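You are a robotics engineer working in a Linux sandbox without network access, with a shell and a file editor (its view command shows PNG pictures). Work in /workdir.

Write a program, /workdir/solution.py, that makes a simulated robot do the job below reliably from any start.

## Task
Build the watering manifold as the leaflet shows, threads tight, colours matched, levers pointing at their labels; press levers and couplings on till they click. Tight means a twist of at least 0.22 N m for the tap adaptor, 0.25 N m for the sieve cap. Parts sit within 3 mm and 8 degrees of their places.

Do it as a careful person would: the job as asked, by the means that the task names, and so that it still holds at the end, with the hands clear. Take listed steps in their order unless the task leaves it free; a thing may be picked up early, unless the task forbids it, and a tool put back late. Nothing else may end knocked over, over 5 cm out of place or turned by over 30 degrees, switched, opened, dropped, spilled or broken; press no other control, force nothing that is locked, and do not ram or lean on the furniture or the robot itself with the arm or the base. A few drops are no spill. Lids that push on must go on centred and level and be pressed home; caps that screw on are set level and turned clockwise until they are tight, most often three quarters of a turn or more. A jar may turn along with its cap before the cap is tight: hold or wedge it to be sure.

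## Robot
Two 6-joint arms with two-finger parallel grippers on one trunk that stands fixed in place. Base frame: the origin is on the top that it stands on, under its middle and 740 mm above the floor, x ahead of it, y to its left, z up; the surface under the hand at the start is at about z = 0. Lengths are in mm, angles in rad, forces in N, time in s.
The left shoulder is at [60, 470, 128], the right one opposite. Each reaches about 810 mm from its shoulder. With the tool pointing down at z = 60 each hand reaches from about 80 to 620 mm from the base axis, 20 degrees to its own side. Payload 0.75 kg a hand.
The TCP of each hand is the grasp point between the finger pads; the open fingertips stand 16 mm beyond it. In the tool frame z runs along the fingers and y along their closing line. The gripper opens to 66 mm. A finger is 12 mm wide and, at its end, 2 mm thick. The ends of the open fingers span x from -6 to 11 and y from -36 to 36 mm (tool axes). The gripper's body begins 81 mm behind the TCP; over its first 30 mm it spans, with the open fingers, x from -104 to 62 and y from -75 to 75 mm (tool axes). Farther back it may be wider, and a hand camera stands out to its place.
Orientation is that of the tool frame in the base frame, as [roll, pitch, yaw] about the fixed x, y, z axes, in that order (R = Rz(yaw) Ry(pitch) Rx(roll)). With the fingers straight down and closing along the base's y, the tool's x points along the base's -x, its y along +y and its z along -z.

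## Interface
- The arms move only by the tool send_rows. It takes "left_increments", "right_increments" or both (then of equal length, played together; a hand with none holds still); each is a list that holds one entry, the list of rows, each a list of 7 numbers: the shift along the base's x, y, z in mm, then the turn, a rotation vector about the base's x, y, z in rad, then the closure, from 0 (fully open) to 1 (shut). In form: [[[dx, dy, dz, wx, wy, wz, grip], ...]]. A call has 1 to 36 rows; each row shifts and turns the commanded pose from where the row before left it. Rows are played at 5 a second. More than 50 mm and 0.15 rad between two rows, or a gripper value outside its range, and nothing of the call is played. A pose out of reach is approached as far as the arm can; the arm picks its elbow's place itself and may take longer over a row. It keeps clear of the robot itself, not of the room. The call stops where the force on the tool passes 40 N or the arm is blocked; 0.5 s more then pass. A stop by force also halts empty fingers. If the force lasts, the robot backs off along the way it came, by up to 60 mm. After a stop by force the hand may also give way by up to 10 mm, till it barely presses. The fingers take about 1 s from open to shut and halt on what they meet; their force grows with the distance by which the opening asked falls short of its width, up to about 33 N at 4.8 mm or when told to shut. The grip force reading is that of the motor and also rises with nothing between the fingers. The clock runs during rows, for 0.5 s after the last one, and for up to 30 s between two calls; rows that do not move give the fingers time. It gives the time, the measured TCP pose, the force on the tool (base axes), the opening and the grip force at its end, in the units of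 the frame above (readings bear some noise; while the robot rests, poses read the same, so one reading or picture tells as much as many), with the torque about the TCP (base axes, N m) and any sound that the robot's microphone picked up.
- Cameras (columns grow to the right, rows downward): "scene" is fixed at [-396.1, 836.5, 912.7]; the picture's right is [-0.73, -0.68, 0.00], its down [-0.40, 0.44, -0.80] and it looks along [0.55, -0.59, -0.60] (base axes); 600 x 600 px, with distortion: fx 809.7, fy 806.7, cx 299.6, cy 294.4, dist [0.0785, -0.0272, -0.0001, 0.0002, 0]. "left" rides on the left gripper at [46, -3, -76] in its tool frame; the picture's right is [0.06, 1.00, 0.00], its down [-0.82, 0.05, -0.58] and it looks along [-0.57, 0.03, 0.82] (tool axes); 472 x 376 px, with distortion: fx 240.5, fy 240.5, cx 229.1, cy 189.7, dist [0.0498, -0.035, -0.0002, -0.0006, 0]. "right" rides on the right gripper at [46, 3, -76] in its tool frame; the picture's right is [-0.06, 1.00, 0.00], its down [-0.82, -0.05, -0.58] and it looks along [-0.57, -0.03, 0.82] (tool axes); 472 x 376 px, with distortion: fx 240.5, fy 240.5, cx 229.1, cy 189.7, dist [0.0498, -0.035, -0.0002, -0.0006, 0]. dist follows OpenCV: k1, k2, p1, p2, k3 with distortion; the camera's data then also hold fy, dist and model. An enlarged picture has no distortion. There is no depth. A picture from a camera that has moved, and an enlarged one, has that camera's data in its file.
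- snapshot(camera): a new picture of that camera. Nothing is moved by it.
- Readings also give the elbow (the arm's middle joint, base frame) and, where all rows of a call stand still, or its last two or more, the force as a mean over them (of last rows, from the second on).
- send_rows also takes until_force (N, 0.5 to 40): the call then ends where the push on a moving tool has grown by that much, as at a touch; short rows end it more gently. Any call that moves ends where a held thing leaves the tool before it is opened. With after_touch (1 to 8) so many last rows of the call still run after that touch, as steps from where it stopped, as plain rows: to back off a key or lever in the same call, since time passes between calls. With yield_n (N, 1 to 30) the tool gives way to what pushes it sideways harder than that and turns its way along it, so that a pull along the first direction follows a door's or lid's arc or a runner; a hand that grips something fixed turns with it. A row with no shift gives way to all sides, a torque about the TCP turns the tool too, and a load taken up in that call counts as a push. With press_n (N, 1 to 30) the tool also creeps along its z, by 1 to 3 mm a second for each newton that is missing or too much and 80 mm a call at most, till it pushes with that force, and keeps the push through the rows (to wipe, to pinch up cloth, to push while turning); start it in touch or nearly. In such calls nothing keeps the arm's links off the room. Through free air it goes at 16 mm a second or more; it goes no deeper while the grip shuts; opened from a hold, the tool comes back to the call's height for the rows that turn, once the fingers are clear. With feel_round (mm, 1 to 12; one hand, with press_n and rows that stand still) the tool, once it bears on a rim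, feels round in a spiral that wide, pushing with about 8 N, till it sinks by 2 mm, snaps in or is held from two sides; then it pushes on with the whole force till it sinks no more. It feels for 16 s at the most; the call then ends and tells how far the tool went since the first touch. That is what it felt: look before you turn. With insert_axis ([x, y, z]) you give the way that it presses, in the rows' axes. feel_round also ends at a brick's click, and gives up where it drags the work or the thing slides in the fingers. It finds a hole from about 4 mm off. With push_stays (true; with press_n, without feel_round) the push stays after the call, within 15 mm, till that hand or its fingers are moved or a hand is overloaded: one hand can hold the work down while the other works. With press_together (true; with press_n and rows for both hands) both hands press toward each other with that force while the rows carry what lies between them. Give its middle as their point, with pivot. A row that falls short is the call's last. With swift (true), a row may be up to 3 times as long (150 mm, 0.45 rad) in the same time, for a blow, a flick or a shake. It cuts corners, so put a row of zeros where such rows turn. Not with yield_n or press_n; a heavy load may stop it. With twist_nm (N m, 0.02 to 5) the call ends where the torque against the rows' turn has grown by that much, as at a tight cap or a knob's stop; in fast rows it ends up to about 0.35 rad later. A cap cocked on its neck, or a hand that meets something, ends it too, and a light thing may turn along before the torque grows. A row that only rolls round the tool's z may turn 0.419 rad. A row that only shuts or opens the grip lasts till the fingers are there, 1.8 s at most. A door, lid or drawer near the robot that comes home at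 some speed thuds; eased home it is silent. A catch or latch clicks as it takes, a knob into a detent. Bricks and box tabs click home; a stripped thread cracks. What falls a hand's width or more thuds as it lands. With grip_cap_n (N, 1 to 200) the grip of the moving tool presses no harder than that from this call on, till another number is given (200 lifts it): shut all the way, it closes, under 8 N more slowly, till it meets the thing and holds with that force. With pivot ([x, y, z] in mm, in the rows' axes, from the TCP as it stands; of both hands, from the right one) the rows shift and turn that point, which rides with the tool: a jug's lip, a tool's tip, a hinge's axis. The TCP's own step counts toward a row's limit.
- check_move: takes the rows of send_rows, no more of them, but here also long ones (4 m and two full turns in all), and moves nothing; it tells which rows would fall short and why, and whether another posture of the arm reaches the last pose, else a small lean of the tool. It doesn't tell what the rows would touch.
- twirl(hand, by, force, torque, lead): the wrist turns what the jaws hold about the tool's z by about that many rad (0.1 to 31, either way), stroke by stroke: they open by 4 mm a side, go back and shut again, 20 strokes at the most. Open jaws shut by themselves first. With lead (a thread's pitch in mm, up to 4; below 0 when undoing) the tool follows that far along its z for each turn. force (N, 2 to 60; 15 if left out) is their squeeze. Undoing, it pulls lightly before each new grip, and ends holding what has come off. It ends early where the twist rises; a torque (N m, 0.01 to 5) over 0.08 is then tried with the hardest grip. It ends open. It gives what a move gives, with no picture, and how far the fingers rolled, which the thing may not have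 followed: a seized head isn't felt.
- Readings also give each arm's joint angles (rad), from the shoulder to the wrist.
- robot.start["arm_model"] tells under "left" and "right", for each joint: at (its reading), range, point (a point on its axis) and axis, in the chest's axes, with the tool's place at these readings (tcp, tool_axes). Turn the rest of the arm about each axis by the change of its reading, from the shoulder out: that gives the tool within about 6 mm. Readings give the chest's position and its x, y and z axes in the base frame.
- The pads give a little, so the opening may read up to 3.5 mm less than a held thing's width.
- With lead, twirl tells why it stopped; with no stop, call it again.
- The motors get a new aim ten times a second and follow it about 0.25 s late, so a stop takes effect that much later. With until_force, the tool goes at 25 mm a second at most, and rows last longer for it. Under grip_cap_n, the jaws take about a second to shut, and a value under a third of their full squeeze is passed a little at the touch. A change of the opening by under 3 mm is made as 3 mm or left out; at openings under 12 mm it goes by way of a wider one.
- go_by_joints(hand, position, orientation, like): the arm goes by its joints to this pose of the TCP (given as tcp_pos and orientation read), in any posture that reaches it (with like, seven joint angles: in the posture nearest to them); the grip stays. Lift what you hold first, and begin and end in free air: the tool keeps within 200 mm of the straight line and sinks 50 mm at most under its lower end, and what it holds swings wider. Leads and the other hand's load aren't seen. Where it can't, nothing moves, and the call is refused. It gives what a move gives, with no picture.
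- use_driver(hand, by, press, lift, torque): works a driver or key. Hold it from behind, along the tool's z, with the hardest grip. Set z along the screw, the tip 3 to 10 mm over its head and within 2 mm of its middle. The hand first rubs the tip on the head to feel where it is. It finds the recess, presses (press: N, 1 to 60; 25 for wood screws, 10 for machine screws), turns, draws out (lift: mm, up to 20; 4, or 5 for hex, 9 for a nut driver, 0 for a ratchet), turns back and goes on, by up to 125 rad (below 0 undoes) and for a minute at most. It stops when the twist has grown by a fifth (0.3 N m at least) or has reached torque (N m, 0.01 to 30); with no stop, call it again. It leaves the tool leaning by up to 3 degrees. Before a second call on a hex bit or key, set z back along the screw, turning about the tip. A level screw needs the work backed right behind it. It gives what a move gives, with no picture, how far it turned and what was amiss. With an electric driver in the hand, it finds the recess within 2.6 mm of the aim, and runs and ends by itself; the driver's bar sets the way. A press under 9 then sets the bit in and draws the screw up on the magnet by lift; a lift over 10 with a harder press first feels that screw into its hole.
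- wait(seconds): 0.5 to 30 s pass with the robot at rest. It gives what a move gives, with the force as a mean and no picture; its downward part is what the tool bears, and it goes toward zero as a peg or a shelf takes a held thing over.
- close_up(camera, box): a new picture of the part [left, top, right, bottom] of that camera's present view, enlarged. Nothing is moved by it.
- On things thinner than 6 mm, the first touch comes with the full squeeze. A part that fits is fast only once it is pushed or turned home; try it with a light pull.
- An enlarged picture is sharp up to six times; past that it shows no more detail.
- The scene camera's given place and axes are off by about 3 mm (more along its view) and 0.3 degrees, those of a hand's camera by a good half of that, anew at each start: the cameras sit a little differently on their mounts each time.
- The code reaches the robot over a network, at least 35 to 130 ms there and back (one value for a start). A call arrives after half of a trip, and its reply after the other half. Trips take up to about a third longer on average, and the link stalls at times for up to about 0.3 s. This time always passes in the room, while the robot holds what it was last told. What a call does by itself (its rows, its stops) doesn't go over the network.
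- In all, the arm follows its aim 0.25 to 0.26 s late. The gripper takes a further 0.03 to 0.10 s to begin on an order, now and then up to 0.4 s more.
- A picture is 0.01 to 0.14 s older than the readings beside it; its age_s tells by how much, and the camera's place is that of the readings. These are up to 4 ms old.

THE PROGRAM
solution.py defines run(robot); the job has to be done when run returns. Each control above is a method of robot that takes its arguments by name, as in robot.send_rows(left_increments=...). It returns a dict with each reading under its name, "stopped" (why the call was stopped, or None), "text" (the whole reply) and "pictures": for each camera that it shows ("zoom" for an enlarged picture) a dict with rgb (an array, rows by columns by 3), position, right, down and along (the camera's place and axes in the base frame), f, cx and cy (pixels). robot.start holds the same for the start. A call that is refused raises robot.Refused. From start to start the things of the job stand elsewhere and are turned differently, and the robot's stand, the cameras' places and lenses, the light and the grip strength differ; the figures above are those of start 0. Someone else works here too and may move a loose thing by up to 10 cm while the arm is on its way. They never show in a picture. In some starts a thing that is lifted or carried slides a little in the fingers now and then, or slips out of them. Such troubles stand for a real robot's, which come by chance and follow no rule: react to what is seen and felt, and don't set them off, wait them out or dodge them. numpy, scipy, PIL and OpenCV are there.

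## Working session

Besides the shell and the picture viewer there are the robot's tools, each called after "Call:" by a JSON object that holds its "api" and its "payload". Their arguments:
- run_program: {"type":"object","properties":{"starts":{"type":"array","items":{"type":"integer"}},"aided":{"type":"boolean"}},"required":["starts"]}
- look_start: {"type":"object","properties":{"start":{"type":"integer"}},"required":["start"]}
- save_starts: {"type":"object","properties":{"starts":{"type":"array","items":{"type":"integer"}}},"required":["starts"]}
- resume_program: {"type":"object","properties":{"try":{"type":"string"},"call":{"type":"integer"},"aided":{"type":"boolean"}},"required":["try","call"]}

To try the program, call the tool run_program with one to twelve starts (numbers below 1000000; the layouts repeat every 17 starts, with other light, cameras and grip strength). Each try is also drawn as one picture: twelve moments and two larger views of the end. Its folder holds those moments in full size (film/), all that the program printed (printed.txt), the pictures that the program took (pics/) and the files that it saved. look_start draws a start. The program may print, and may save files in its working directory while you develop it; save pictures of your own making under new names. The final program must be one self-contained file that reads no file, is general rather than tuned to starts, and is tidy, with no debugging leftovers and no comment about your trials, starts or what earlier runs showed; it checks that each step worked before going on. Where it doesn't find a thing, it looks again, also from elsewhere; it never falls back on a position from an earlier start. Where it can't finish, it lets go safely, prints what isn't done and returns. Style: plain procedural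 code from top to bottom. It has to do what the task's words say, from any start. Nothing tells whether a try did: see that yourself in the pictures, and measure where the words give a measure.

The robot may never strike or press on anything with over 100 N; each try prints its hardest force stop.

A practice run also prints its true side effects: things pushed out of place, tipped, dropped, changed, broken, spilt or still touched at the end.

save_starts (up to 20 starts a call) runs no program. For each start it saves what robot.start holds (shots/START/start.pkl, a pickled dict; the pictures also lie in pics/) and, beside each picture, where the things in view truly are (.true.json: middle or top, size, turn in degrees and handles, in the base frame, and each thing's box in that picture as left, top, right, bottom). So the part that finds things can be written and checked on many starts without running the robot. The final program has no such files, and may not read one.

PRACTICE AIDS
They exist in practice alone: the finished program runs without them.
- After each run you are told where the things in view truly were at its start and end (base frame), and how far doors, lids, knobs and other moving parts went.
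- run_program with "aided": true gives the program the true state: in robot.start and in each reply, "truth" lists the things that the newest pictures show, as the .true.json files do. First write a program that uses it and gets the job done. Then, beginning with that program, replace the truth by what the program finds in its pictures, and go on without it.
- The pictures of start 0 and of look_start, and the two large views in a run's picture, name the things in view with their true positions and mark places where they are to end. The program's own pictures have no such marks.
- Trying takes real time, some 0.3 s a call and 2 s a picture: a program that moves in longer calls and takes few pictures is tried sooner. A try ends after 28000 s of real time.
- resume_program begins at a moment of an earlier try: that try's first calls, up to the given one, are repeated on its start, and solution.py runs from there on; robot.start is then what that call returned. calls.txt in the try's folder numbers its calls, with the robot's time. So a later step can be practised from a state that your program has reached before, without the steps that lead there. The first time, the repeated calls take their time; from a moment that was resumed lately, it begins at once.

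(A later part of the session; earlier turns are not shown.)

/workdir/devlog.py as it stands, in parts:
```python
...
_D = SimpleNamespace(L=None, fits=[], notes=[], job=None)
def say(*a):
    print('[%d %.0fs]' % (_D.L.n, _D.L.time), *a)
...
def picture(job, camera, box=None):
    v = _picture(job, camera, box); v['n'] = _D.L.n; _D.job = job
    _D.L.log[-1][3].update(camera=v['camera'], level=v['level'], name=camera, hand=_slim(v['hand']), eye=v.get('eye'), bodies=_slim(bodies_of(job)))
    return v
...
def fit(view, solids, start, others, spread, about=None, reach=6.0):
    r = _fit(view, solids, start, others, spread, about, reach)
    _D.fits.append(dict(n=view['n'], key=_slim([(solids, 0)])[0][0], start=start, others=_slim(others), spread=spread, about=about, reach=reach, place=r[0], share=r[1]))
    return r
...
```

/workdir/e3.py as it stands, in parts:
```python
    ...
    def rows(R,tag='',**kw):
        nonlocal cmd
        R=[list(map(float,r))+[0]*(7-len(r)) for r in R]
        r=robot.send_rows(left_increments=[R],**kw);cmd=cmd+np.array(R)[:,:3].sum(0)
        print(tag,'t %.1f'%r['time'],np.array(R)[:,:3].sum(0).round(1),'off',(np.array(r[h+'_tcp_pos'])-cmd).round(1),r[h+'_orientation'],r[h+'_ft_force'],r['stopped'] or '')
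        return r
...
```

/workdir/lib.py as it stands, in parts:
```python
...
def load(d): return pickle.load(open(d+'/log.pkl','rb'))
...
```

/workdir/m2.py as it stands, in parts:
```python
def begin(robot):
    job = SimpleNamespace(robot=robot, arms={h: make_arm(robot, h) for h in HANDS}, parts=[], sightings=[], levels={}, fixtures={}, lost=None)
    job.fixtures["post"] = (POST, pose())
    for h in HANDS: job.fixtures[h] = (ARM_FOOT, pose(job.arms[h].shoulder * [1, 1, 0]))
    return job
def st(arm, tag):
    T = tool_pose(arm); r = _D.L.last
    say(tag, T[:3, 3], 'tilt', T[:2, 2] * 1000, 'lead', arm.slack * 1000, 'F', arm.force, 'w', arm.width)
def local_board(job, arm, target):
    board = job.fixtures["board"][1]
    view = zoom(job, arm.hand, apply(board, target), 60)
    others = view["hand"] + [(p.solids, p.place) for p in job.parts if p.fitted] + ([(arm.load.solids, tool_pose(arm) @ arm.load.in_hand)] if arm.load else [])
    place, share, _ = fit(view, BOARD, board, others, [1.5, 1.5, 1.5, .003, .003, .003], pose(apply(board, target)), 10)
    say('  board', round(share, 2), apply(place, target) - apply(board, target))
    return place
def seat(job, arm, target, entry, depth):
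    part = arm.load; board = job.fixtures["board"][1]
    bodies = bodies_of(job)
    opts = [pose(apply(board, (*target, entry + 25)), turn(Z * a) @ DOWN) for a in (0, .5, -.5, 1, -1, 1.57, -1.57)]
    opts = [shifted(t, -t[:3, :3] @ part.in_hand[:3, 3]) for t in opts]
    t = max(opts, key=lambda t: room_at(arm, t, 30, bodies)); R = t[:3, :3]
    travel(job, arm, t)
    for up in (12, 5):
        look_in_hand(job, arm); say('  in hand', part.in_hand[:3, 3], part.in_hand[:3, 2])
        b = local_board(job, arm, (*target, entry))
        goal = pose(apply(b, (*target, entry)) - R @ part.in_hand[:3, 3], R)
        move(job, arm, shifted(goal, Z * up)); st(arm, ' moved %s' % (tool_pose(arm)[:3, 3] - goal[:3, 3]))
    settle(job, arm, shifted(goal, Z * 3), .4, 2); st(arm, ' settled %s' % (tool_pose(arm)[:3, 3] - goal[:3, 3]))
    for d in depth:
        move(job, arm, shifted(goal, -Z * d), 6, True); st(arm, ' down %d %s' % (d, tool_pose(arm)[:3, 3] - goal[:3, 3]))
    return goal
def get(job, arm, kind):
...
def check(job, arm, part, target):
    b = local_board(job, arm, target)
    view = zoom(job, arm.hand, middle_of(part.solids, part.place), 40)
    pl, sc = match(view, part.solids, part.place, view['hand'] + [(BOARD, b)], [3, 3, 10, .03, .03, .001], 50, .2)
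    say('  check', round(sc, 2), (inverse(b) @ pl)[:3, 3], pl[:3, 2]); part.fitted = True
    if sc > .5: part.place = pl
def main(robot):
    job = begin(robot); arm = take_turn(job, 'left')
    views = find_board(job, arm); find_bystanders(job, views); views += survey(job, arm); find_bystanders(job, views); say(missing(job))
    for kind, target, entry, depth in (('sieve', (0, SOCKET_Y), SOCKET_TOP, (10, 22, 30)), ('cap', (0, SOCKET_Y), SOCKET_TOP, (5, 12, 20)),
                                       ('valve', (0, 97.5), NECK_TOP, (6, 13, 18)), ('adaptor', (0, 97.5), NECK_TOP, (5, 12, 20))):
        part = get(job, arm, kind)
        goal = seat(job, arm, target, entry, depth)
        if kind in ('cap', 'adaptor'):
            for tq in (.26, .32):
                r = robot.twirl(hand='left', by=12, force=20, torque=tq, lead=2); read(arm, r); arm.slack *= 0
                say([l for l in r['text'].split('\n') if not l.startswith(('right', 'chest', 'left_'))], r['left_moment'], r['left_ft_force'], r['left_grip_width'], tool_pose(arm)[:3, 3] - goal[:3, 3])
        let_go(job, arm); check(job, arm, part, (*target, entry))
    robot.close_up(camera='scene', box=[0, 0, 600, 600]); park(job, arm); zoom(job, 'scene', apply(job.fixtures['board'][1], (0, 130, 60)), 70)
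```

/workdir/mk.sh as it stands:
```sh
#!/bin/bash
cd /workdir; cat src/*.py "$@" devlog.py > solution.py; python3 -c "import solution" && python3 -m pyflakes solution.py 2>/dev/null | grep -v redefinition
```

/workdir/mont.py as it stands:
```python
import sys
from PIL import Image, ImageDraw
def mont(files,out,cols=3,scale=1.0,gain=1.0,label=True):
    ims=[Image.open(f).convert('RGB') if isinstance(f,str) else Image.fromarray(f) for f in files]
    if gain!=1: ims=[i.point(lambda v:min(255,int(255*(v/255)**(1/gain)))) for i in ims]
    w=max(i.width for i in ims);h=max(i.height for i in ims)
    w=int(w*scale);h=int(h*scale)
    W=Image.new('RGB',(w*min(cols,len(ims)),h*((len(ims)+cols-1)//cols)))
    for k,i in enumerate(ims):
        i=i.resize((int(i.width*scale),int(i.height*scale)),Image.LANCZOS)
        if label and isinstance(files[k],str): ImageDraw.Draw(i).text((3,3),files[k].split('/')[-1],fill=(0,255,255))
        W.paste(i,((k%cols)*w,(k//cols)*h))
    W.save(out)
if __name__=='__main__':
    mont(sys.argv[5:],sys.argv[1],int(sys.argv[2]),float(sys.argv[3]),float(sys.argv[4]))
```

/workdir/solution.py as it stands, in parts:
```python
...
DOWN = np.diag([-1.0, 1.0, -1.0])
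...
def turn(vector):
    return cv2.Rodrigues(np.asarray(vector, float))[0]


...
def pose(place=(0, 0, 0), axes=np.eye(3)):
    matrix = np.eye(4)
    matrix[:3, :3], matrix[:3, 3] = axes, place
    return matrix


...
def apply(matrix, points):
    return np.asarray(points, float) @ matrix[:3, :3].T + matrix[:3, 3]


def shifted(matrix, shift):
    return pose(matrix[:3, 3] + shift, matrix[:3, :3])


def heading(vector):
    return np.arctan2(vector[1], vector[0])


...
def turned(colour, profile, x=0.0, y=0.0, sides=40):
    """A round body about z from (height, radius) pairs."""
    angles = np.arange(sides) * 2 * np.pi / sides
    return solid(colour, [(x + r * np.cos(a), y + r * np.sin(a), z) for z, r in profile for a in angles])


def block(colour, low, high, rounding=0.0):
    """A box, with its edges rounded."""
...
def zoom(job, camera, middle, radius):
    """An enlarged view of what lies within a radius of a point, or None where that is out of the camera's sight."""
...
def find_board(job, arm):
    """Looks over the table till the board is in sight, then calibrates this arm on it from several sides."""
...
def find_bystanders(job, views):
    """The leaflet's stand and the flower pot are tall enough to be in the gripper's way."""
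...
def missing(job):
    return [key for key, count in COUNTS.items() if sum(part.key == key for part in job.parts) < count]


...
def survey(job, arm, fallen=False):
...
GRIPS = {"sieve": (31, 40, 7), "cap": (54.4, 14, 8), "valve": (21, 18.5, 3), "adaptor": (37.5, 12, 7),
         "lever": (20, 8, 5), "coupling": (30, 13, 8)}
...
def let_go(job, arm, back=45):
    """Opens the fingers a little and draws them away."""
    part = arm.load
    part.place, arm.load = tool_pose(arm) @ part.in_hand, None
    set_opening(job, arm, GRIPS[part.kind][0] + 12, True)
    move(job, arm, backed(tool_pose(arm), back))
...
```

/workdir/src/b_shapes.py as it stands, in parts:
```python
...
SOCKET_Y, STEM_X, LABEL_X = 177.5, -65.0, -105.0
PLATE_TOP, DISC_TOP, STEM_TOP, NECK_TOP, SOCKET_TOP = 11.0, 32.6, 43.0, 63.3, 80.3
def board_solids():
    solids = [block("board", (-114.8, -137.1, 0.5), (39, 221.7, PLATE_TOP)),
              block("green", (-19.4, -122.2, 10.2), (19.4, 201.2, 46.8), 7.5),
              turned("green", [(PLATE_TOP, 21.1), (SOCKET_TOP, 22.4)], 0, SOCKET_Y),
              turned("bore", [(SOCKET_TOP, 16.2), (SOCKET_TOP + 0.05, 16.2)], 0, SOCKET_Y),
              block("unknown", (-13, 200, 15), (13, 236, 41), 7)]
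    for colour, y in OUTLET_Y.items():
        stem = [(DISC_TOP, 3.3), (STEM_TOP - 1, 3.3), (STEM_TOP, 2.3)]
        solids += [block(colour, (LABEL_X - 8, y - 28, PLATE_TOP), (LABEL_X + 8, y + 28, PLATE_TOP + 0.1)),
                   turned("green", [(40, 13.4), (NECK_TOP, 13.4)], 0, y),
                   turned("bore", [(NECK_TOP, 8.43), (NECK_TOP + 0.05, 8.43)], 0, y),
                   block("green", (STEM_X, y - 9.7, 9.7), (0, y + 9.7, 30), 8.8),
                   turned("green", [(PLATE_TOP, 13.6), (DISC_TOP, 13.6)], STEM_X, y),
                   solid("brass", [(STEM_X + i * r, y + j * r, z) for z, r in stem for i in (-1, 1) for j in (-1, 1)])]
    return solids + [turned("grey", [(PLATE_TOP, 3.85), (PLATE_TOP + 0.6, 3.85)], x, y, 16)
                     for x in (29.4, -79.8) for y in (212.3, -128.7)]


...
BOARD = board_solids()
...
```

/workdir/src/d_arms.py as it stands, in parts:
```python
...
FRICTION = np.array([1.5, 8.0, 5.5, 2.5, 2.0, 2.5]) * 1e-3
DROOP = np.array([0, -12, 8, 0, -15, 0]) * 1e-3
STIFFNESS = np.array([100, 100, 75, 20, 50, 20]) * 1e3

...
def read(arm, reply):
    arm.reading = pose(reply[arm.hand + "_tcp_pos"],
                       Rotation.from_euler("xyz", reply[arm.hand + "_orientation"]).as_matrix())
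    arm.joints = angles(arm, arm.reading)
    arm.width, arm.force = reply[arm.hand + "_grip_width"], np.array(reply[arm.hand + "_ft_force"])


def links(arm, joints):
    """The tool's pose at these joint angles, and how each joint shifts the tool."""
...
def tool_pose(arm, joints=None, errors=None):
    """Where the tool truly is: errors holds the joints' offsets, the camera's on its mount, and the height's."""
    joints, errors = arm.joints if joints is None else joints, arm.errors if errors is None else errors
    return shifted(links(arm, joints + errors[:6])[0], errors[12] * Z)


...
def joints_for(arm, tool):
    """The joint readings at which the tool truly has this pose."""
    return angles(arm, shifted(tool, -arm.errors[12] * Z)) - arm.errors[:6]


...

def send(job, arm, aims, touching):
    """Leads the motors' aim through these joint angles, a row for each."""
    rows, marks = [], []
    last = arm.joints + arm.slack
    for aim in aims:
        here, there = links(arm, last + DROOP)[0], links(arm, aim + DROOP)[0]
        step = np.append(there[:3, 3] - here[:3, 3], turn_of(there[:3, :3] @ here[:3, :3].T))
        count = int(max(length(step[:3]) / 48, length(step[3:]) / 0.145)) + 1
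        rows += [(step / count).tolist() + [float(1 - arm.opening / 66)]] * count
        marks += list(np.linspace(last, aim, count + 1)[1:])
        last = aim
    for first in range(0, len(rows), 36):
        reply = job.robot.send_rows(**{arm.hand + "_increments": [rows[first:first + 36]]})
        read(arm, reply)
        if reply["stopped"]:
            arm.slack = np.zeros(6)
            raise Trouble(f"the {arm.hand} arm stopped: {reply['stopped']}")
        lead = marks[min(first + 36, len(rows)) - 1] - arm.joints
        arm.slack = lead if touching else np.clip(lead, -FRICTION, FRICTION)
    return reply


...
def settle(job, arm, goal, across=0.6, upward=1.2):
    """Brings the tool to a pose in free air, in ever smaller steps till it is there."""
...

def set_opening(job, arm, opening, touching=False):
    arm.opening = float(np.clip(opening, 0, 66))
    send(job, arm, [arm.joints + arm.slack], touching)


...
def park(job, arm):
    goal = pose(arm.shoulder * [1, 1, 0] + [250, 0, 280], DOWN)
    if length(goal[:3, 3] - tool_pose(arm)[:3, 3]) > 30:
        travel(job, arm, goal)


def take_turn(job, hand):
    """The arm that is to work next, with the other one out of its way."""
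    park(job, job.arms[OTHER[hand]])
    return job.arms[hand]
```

View /workdir/v/m1.png

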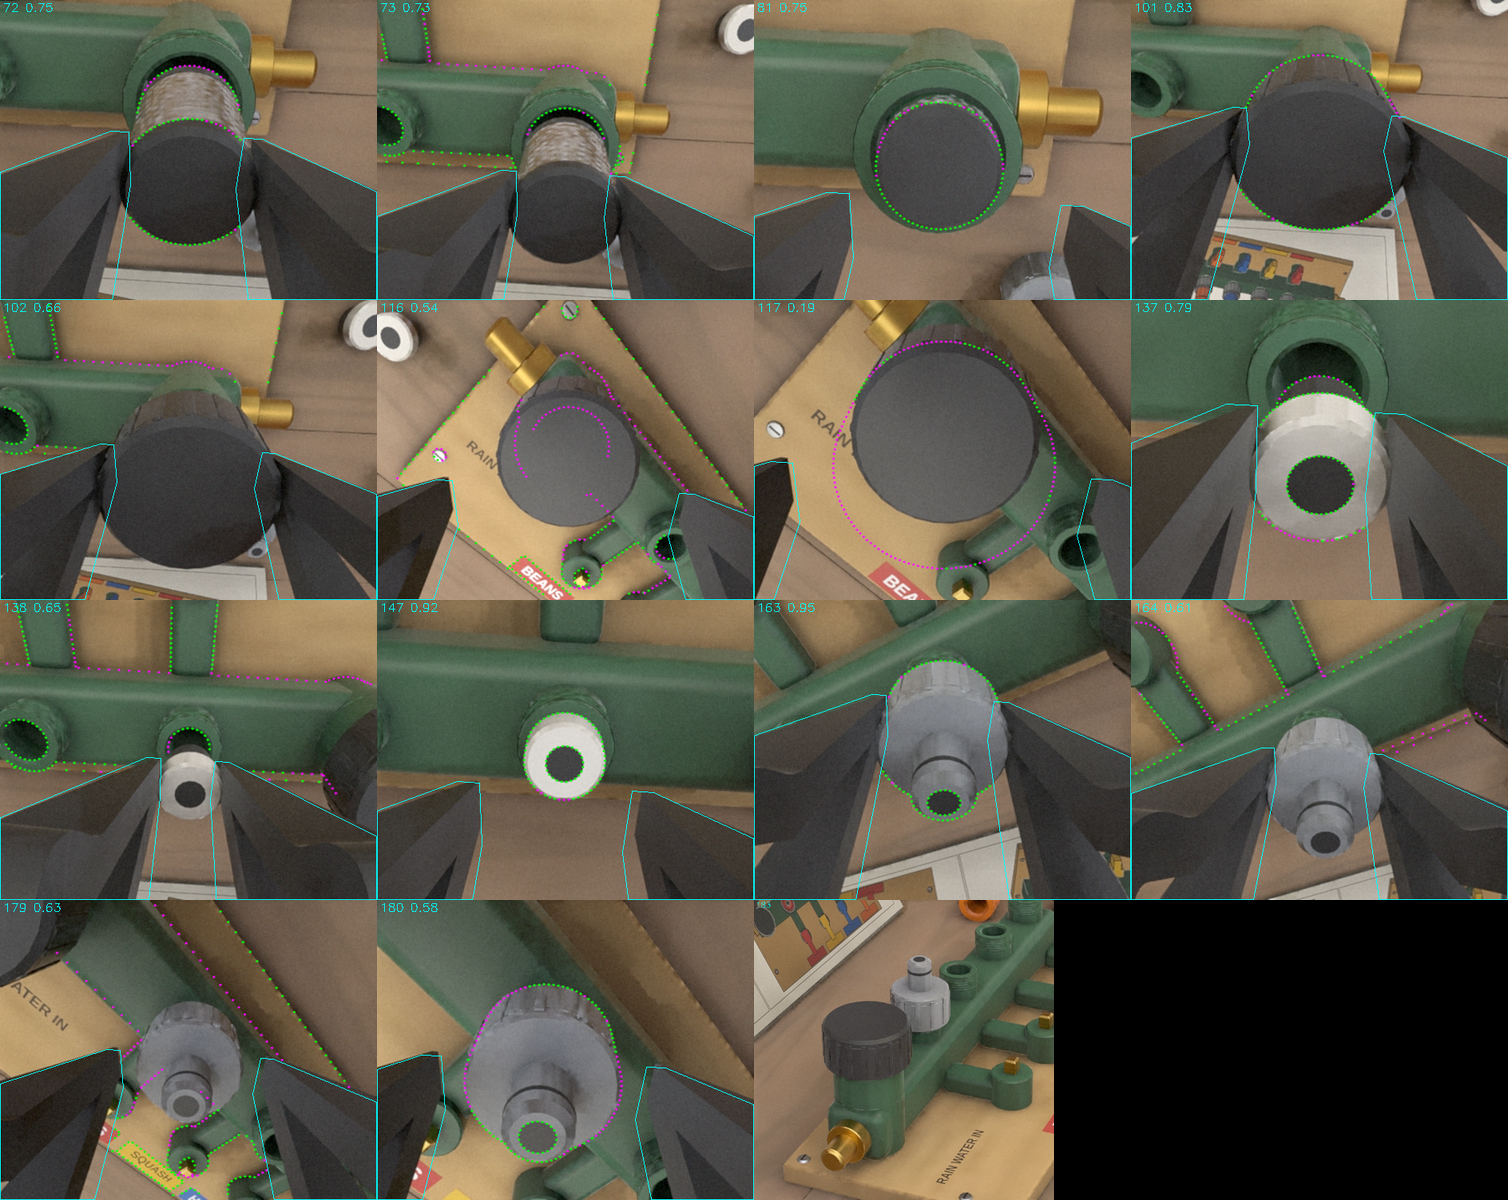

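```bash
cd /workdir && export OMP_NUM_THREADS=1 OPENBLAS_NUM_THREADS=1
python3 - <<'E'
s=open('src/b_shapes.py').read()
s=s.replace('''              turned("green", [(PLATE_TOP, 21.1)''','''              block("unknown", (-19.4, -122.2, PLATE_TOP), (19.4, 201.2, 16)),
              turned("unknown", [(PLATE_TOP, 22), (18, 22)], 0, SOCKET_Y, 16),
              turned("green", [(PLATE_TOP, 21.1)''')
open('src/b_shapes.py','w').write(s)
s=open('src/d_arms.py').read()
s=s.replace("np.array([100, 100, 75, 20, 50, 20])","np.array([43, 265, 227, 10, 37, 10])")
s=s.replace("def send(job, arm, aims, touching):","def send(job, arm, aims, touching, **stops):").replace("[rows[first:first + 36]]})","[rows[first:first + 36]]}, **stops)")
s=s.replace('''def set_opening(''','''def bearing(arm, tool, force):
    """The motors' aim with which the tool, held up at this pose, pushes down with this force."""
    joints = joints_for(arm, tool)
    give = links(arm, joints)[1] @ (-force * Z) / STIFFNESS
    return joints + give + np.clip(give * 4, -FRICTION, FRICTION)


def set_opening(''')
open('src/d_arms.py','w').write(s)
s=open('m2.py').read()
a=s.index('def local_board');b=s.index('def seat')
s=s[:a]+'''def local_board(job, arm, target):
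    board = job.fixtures["board"][1]; out = []
    others = [(p.solids, p.place) for p in job.parts if p.fitted] + ([(arm.load.solids, tool_pose(arm) @ arm.load.in_hand)] if arm.load else [])
    for view in (zoom(job, arm.hand, apply(board, target), 60), picture(job, arm.hand, [59, 0, 413, 282])):
        place, share, _ = fit(view, BOARD, board, others + view['hand'], [.7, .7, .7, .002, .002, .002], pose(apply(board, target)), 6)
        out += [round(share, 2), apply(place, target) - apply(board, target)]
    say('  board', *out)
    return place
'''+s[b:s.index('def main')]
s=s.replace("entry + 25","entry + 45").replace("for up in (12, 5):","for up in (20, 8):").replace("settle(job, arm, shifted(goal, Z * 3), .4, 2)","settle(job, arm, shifted(goal, Z * 5), .5, 4)")
open('m2.py','w').write(s)
E
cat > m3.py <<'E'
def tru(job, arm, name):
    picture(job, arm.hand, [118, 60, 354, 248]); t = _D.L.truth; t = t['things'] if isinstance(t, dict) else t
    t = [x for x in t if name in x['name'] and x['centre'][2] > 40]
    return t
def roll(job, arm, base, by, rate, **kw):
    a0 = arm.joints[5] + arm.slack[5]; n = int(abs(by) / rate) + 1
    try:
        send(job, arm, [np.append(base[:5], a0 + by * (k + 1) / n) for k in range(n)], True, **kw); return False
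    except Trouble as e:
        say('   ', e); return True
def main(robot):
    job = begin(robot); arm = take_turn(job, 'left')
    views = find_board(job, arm); find_bystanders(job, views); views += survey(job, arm); find_bystanders(job, views); say(missing(job))
    for kind, target, entry, depth in (('sieve', (0, SOCKET_Y), SOCKET_TOP, (28,)), ('cap', (0, SOCKET_Y), SOCKET_TOP, (4,)),
                                       ('valve', (0, 97.5), NECK_TOP, (12,)), ('adaptor', (0, 97.5), NECK_TOP, (3,))):
        part = get(job, arm, kind)
        goal = seat(job, arm, target, entry, depth)
        if kind in ('cap', 'adaptor'):
            say(tru(job, arm, kind)); over = 0
            for stroke in range(7):
                for k in range(40):
                    T = tool_pose(arm); T = pose((*goal[:2, 3], T[2, 3]), turn(Z * heading(T[:3, 1] ) - Z * np.pi / 2) @ DOWN)
                    base = bearing(arm, T, 4); mz = _D.L.log[-2][2].get('left_moment', [0, 0, 0])[2]
                    step = .04 if abs(arm.slack[5]) > .012 else .3
                    if arm.joints[5] > 2.3: break
                    roll(job, arm, base, step, .14); r = _D.L.last; t = tru(job, arm, kind)
                    say('R %.3f lead6 %.1f' % (arm.joints[5], arm.slack[5] * 1e3), tool_pose(arm)[:3, 3] - goal[:3, 3], r['left_moment'], arm.force, [(x['centre'][2], x['yaw']) for x in t], [l for l in r['text'].split('\n') if 'sound' in l or 'heard' in l])
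                    over += abs(r['left_moment'][2]) > .3
                    if over > 14: break
                if over > 14: break
                T = tool_pose(arm); send(job, arm, [joints_for(arm, T)], True)
                set_opening(job, arm, GRIPS[kind][0] + 10)
                roll(job, arm, arm.joints + arm.slack, -2.3 - arm.joints[5], .14); st(arm, 'back')
                T = tool_pose(arm); settle(job, arm, pose((*goal[:2, 3], T[2, 3]), turn(Z * heading(T[:3, 1] ) - Z * np.pi / 2) @ DOWN))
                set_opening(job, arm, 0); st(arm, 'regrip')
            send(job, arm, [arm.joints], True); say(tru(job, arm, kind))
        let_go(job, arm); check(job, arm, part, (*target, entry))
    park(job, arm); zoom(job, 'scene', apply(job.fixtures['board'][1], (0, 130, 60)), 70)
E
./mk.sh m2.py m3.py
```

```text
(no output)
```

Call:
{"api": "run_program", "payload": {"starts": [6], "aided": true}}

```text
start 6: the program ran to its end; ended at 103 s after 84 calls; force stops 0; side effects: none; picture: runs/011_start6/film.png
truly, at the start (base frame, mm): check valve middle [315.0, 323.0, 12.0], turned 70.0 degrees; check valve middle [308.0, 525.0, 12.0], turned 119.0 degrees; check valve middle [312.0, 375.0, 12.0], turned 99.0 degrees; check valve middle [403.0, 396.0, 12.0], turned -84.0 degrees; mesh sieve middle [165.0, 263.0, 23.0], turned 172.0 degrees; tap adaptor middle [269.0, 450.0, 22.0], turned 106.0 degrees; red tap lever middle [115.0, -82.0, 8.0], turned 123.0 degrees; tap adaptor middle [415.0, 525.0, 22.0], turned -13.0 degrees; yellow hose coupling middle [363.0, -157.0, 15.0], turned -47.0 degrees; yellow tap lever middle [212.0, -79.0, 8.0], turned -18.0 degrees; tap adaptor middle [450.0, 287.0, 22.0], turned -93.0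 degrees; blue hose coupling middle [453.0, -274.0, 15.0], turned -102.0 degrees; blue tap lever middle [342.0, -259.0, 8.0], turned -179.0 degrees; tap adaptor middle [198.0, 443.0, 22.0], turned 65.0 degrees; orange hose coupling middle [431.0, -139.0, 15.0], turned -83.0 degrees; orange tap lever middle [204.0, -276.0, 8.0], turned 102.0 degrees
truly, at the end (base frame, mm): check valve middle [315.0, 323.0, 12.0], turned 70.0 degrees; check valve middle [308.0, 525.0, 12.0], turned 119.0 degrees; check valve middle [312.0, 375.0, 12.0], turned 99.0 degrees; check valve middle [403.0, 396.0, 12.0], turned -84.0 degrees; mesh sieve middle [358.0, 235.0, 74.0], turned 170.0 degrees; tap adaptor middle [269.0, 450.0, 22.0], turned 106.0 degrees; red hose coupling middle [156.0, -339.0, 15.0], turned -166.0 degrees; red tap lever middle [115.0, -82.0, 8.0], turned 123.0 degrees; tap adaptor middle [415.0, 525.0, 22.0], turned -13.0 degrees; yellow hose coupling middle [363.0, -157.0, 15.0], turned -47.0 degrees; yellow tap lever middle [212.0, -79.0, 8.0], turned -18.0 degrees; tap adaptor middle [450.0, 287.0, 22.0], turned -93.0 degrees; blue hose coupling middle [453.0, -274.0, 15.0], turned -102.0 degrees; blue tap lever middle [342.0, -259.0, 8.0], turned -179.0 degrees; tap adaptor middle [198.0, 443.0, 22.0], turned 65.0 degrees; orange hose coupling middle [431.0, -139.0, 15.0], turned -83.0 degrees
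[51 67s] [('lever', 'red'), ('lever', 'orange'), ('coupling', 'red'), ('coupling', 'yellow'), ('coupling', 'blue')]
[63 85s] picked sieve [156.99 262.61  74.51] tilt [ 2.5  -1.09] lead [ 1.5  -8.   -5.5  -0.17  2.    0.01] F [ 0.  -1.1 -4.2] w 29.4
[63 85s]   in hand [ 0.63  1.01 48.83] [ 0.  0. -1.]
[65 88s]   in hand [ 0.11  0.87 48.76] [-0. -0. -1.]
[67 88s]   board 0.91 [ 0.5  -0.29  0.7 ] 0.91 [ 0.35 -0.43  0.65]
[68 89s]  moved [ 0.11  0.38 19.17] [348.42 233.52 148.88] tilt [-1.86  1.35] lead [ 0.47  6.4   4.71  2.5  -1.9  -2.5 ] F [ 0.  -0.8  2. ] w 29.4
[69 89s]   in hand [ 0.67  0.79 49.25] [-0. -0. -1.]
[71 89s]   board 0.9 [ 0.36 -0.17  0.84] 0.9 [ 0.22 -0.36  0.72]
[72 91s]  moved [0.52 1.23 8.13] [349.27 234.52 138.4 ] tilt [-1.86  8.86] lead [ 0.06  4.85  5.5  -2.5  -2.    1.82] F [ 0.8 -0.2  2. ] w 29.4
[73 92s]  settled [ 0.22 -0.1   3.89] [348.97 233.2  134.16] tilt [-3.58  1.68] lead [-0.24  1.17  5.5  -1.5  -2.    2.5 ] F [ 0.5 -1.1  2.7] w 29.4
[74 94s]  down 28 [  0.78   0.72 -30.31] [349.53 234.01  99.96] tilt [0.37 7.02] lead [-1.23  2.15  5.04 -3.83  0.14  2.71] F [ 0.  -0.1  2.3] w 29.4
[78 96s]   board 0.62 [ 0.36 -0.08  0.65] 0.65 [ 0.34 -0.2   0.72]
[79 96s]   check 0.69 [ -0.09 177.32  47.62] [0.01 0.   1.  ]
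Traceback (most recent call last):
  File "solution.py", line 1120, in run
    _run(L)
    ~~~~^^^
  File "solution.py", line 1051, in main
    part = get(job, arm, kind)
  File "solution.py", line 1028, in get
    pick(job, arm, best[1], best[2]); st(arm, 'picked ' + kind); say('  in hand', best[1].in_hand[:3, 3], best[1].in_hand[:3, 2])
    ~~~~^^^^^^^^^^^^^^^^^^^^^^^^^^^^
  File "solution.py", line 969, in pick
    raise Trouble(f"the {part.kind} is no longer where it was")
<run_path>.Trouble: the cap is no longer where it was
[84 103s] end; cpu 15
```

```bash
cd /workdir; ls; wc -l src/*.py m*.py lib.py devlog.py; cat mk.sh
```

```text
dev.py
devlog.py
e1.py
e2.py
e3.py
e4.py
g1.py
g2.pkl
g2.py
g3.py
g4.py
g5.pkl
g5.py
g6.pkl
g6.py
g7.py
gb.pkl
gp.pkl
k1.py
k2.py
k3.py
kin_dev.txt
lib.py
m1.py
m2.py
m3.py
mk.sh
mont.py
pics
r1.py
runs
shapes_dev.py
shots
solution.py
src
start0
t.py
v
   87 src/a_head.py
   85 src/b_shapes.py
  211 src/c_vision.py
  215 src/d_arms.py
  280 src/e_find.py
  109 src/f_handle.py
   13 m1.py
   48 m2.py
   38 m3.py
   15 mont.py
   90 lib.py
   55 devlog.py
 1246 total
#!/bin/bash
cd /workdir; cat src/*.py "$@" devlog.py > solution.py; python3 -c "import solution" && python3 -m pyflakes solution.py 2>/dev/null | grep -v redefinition
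```

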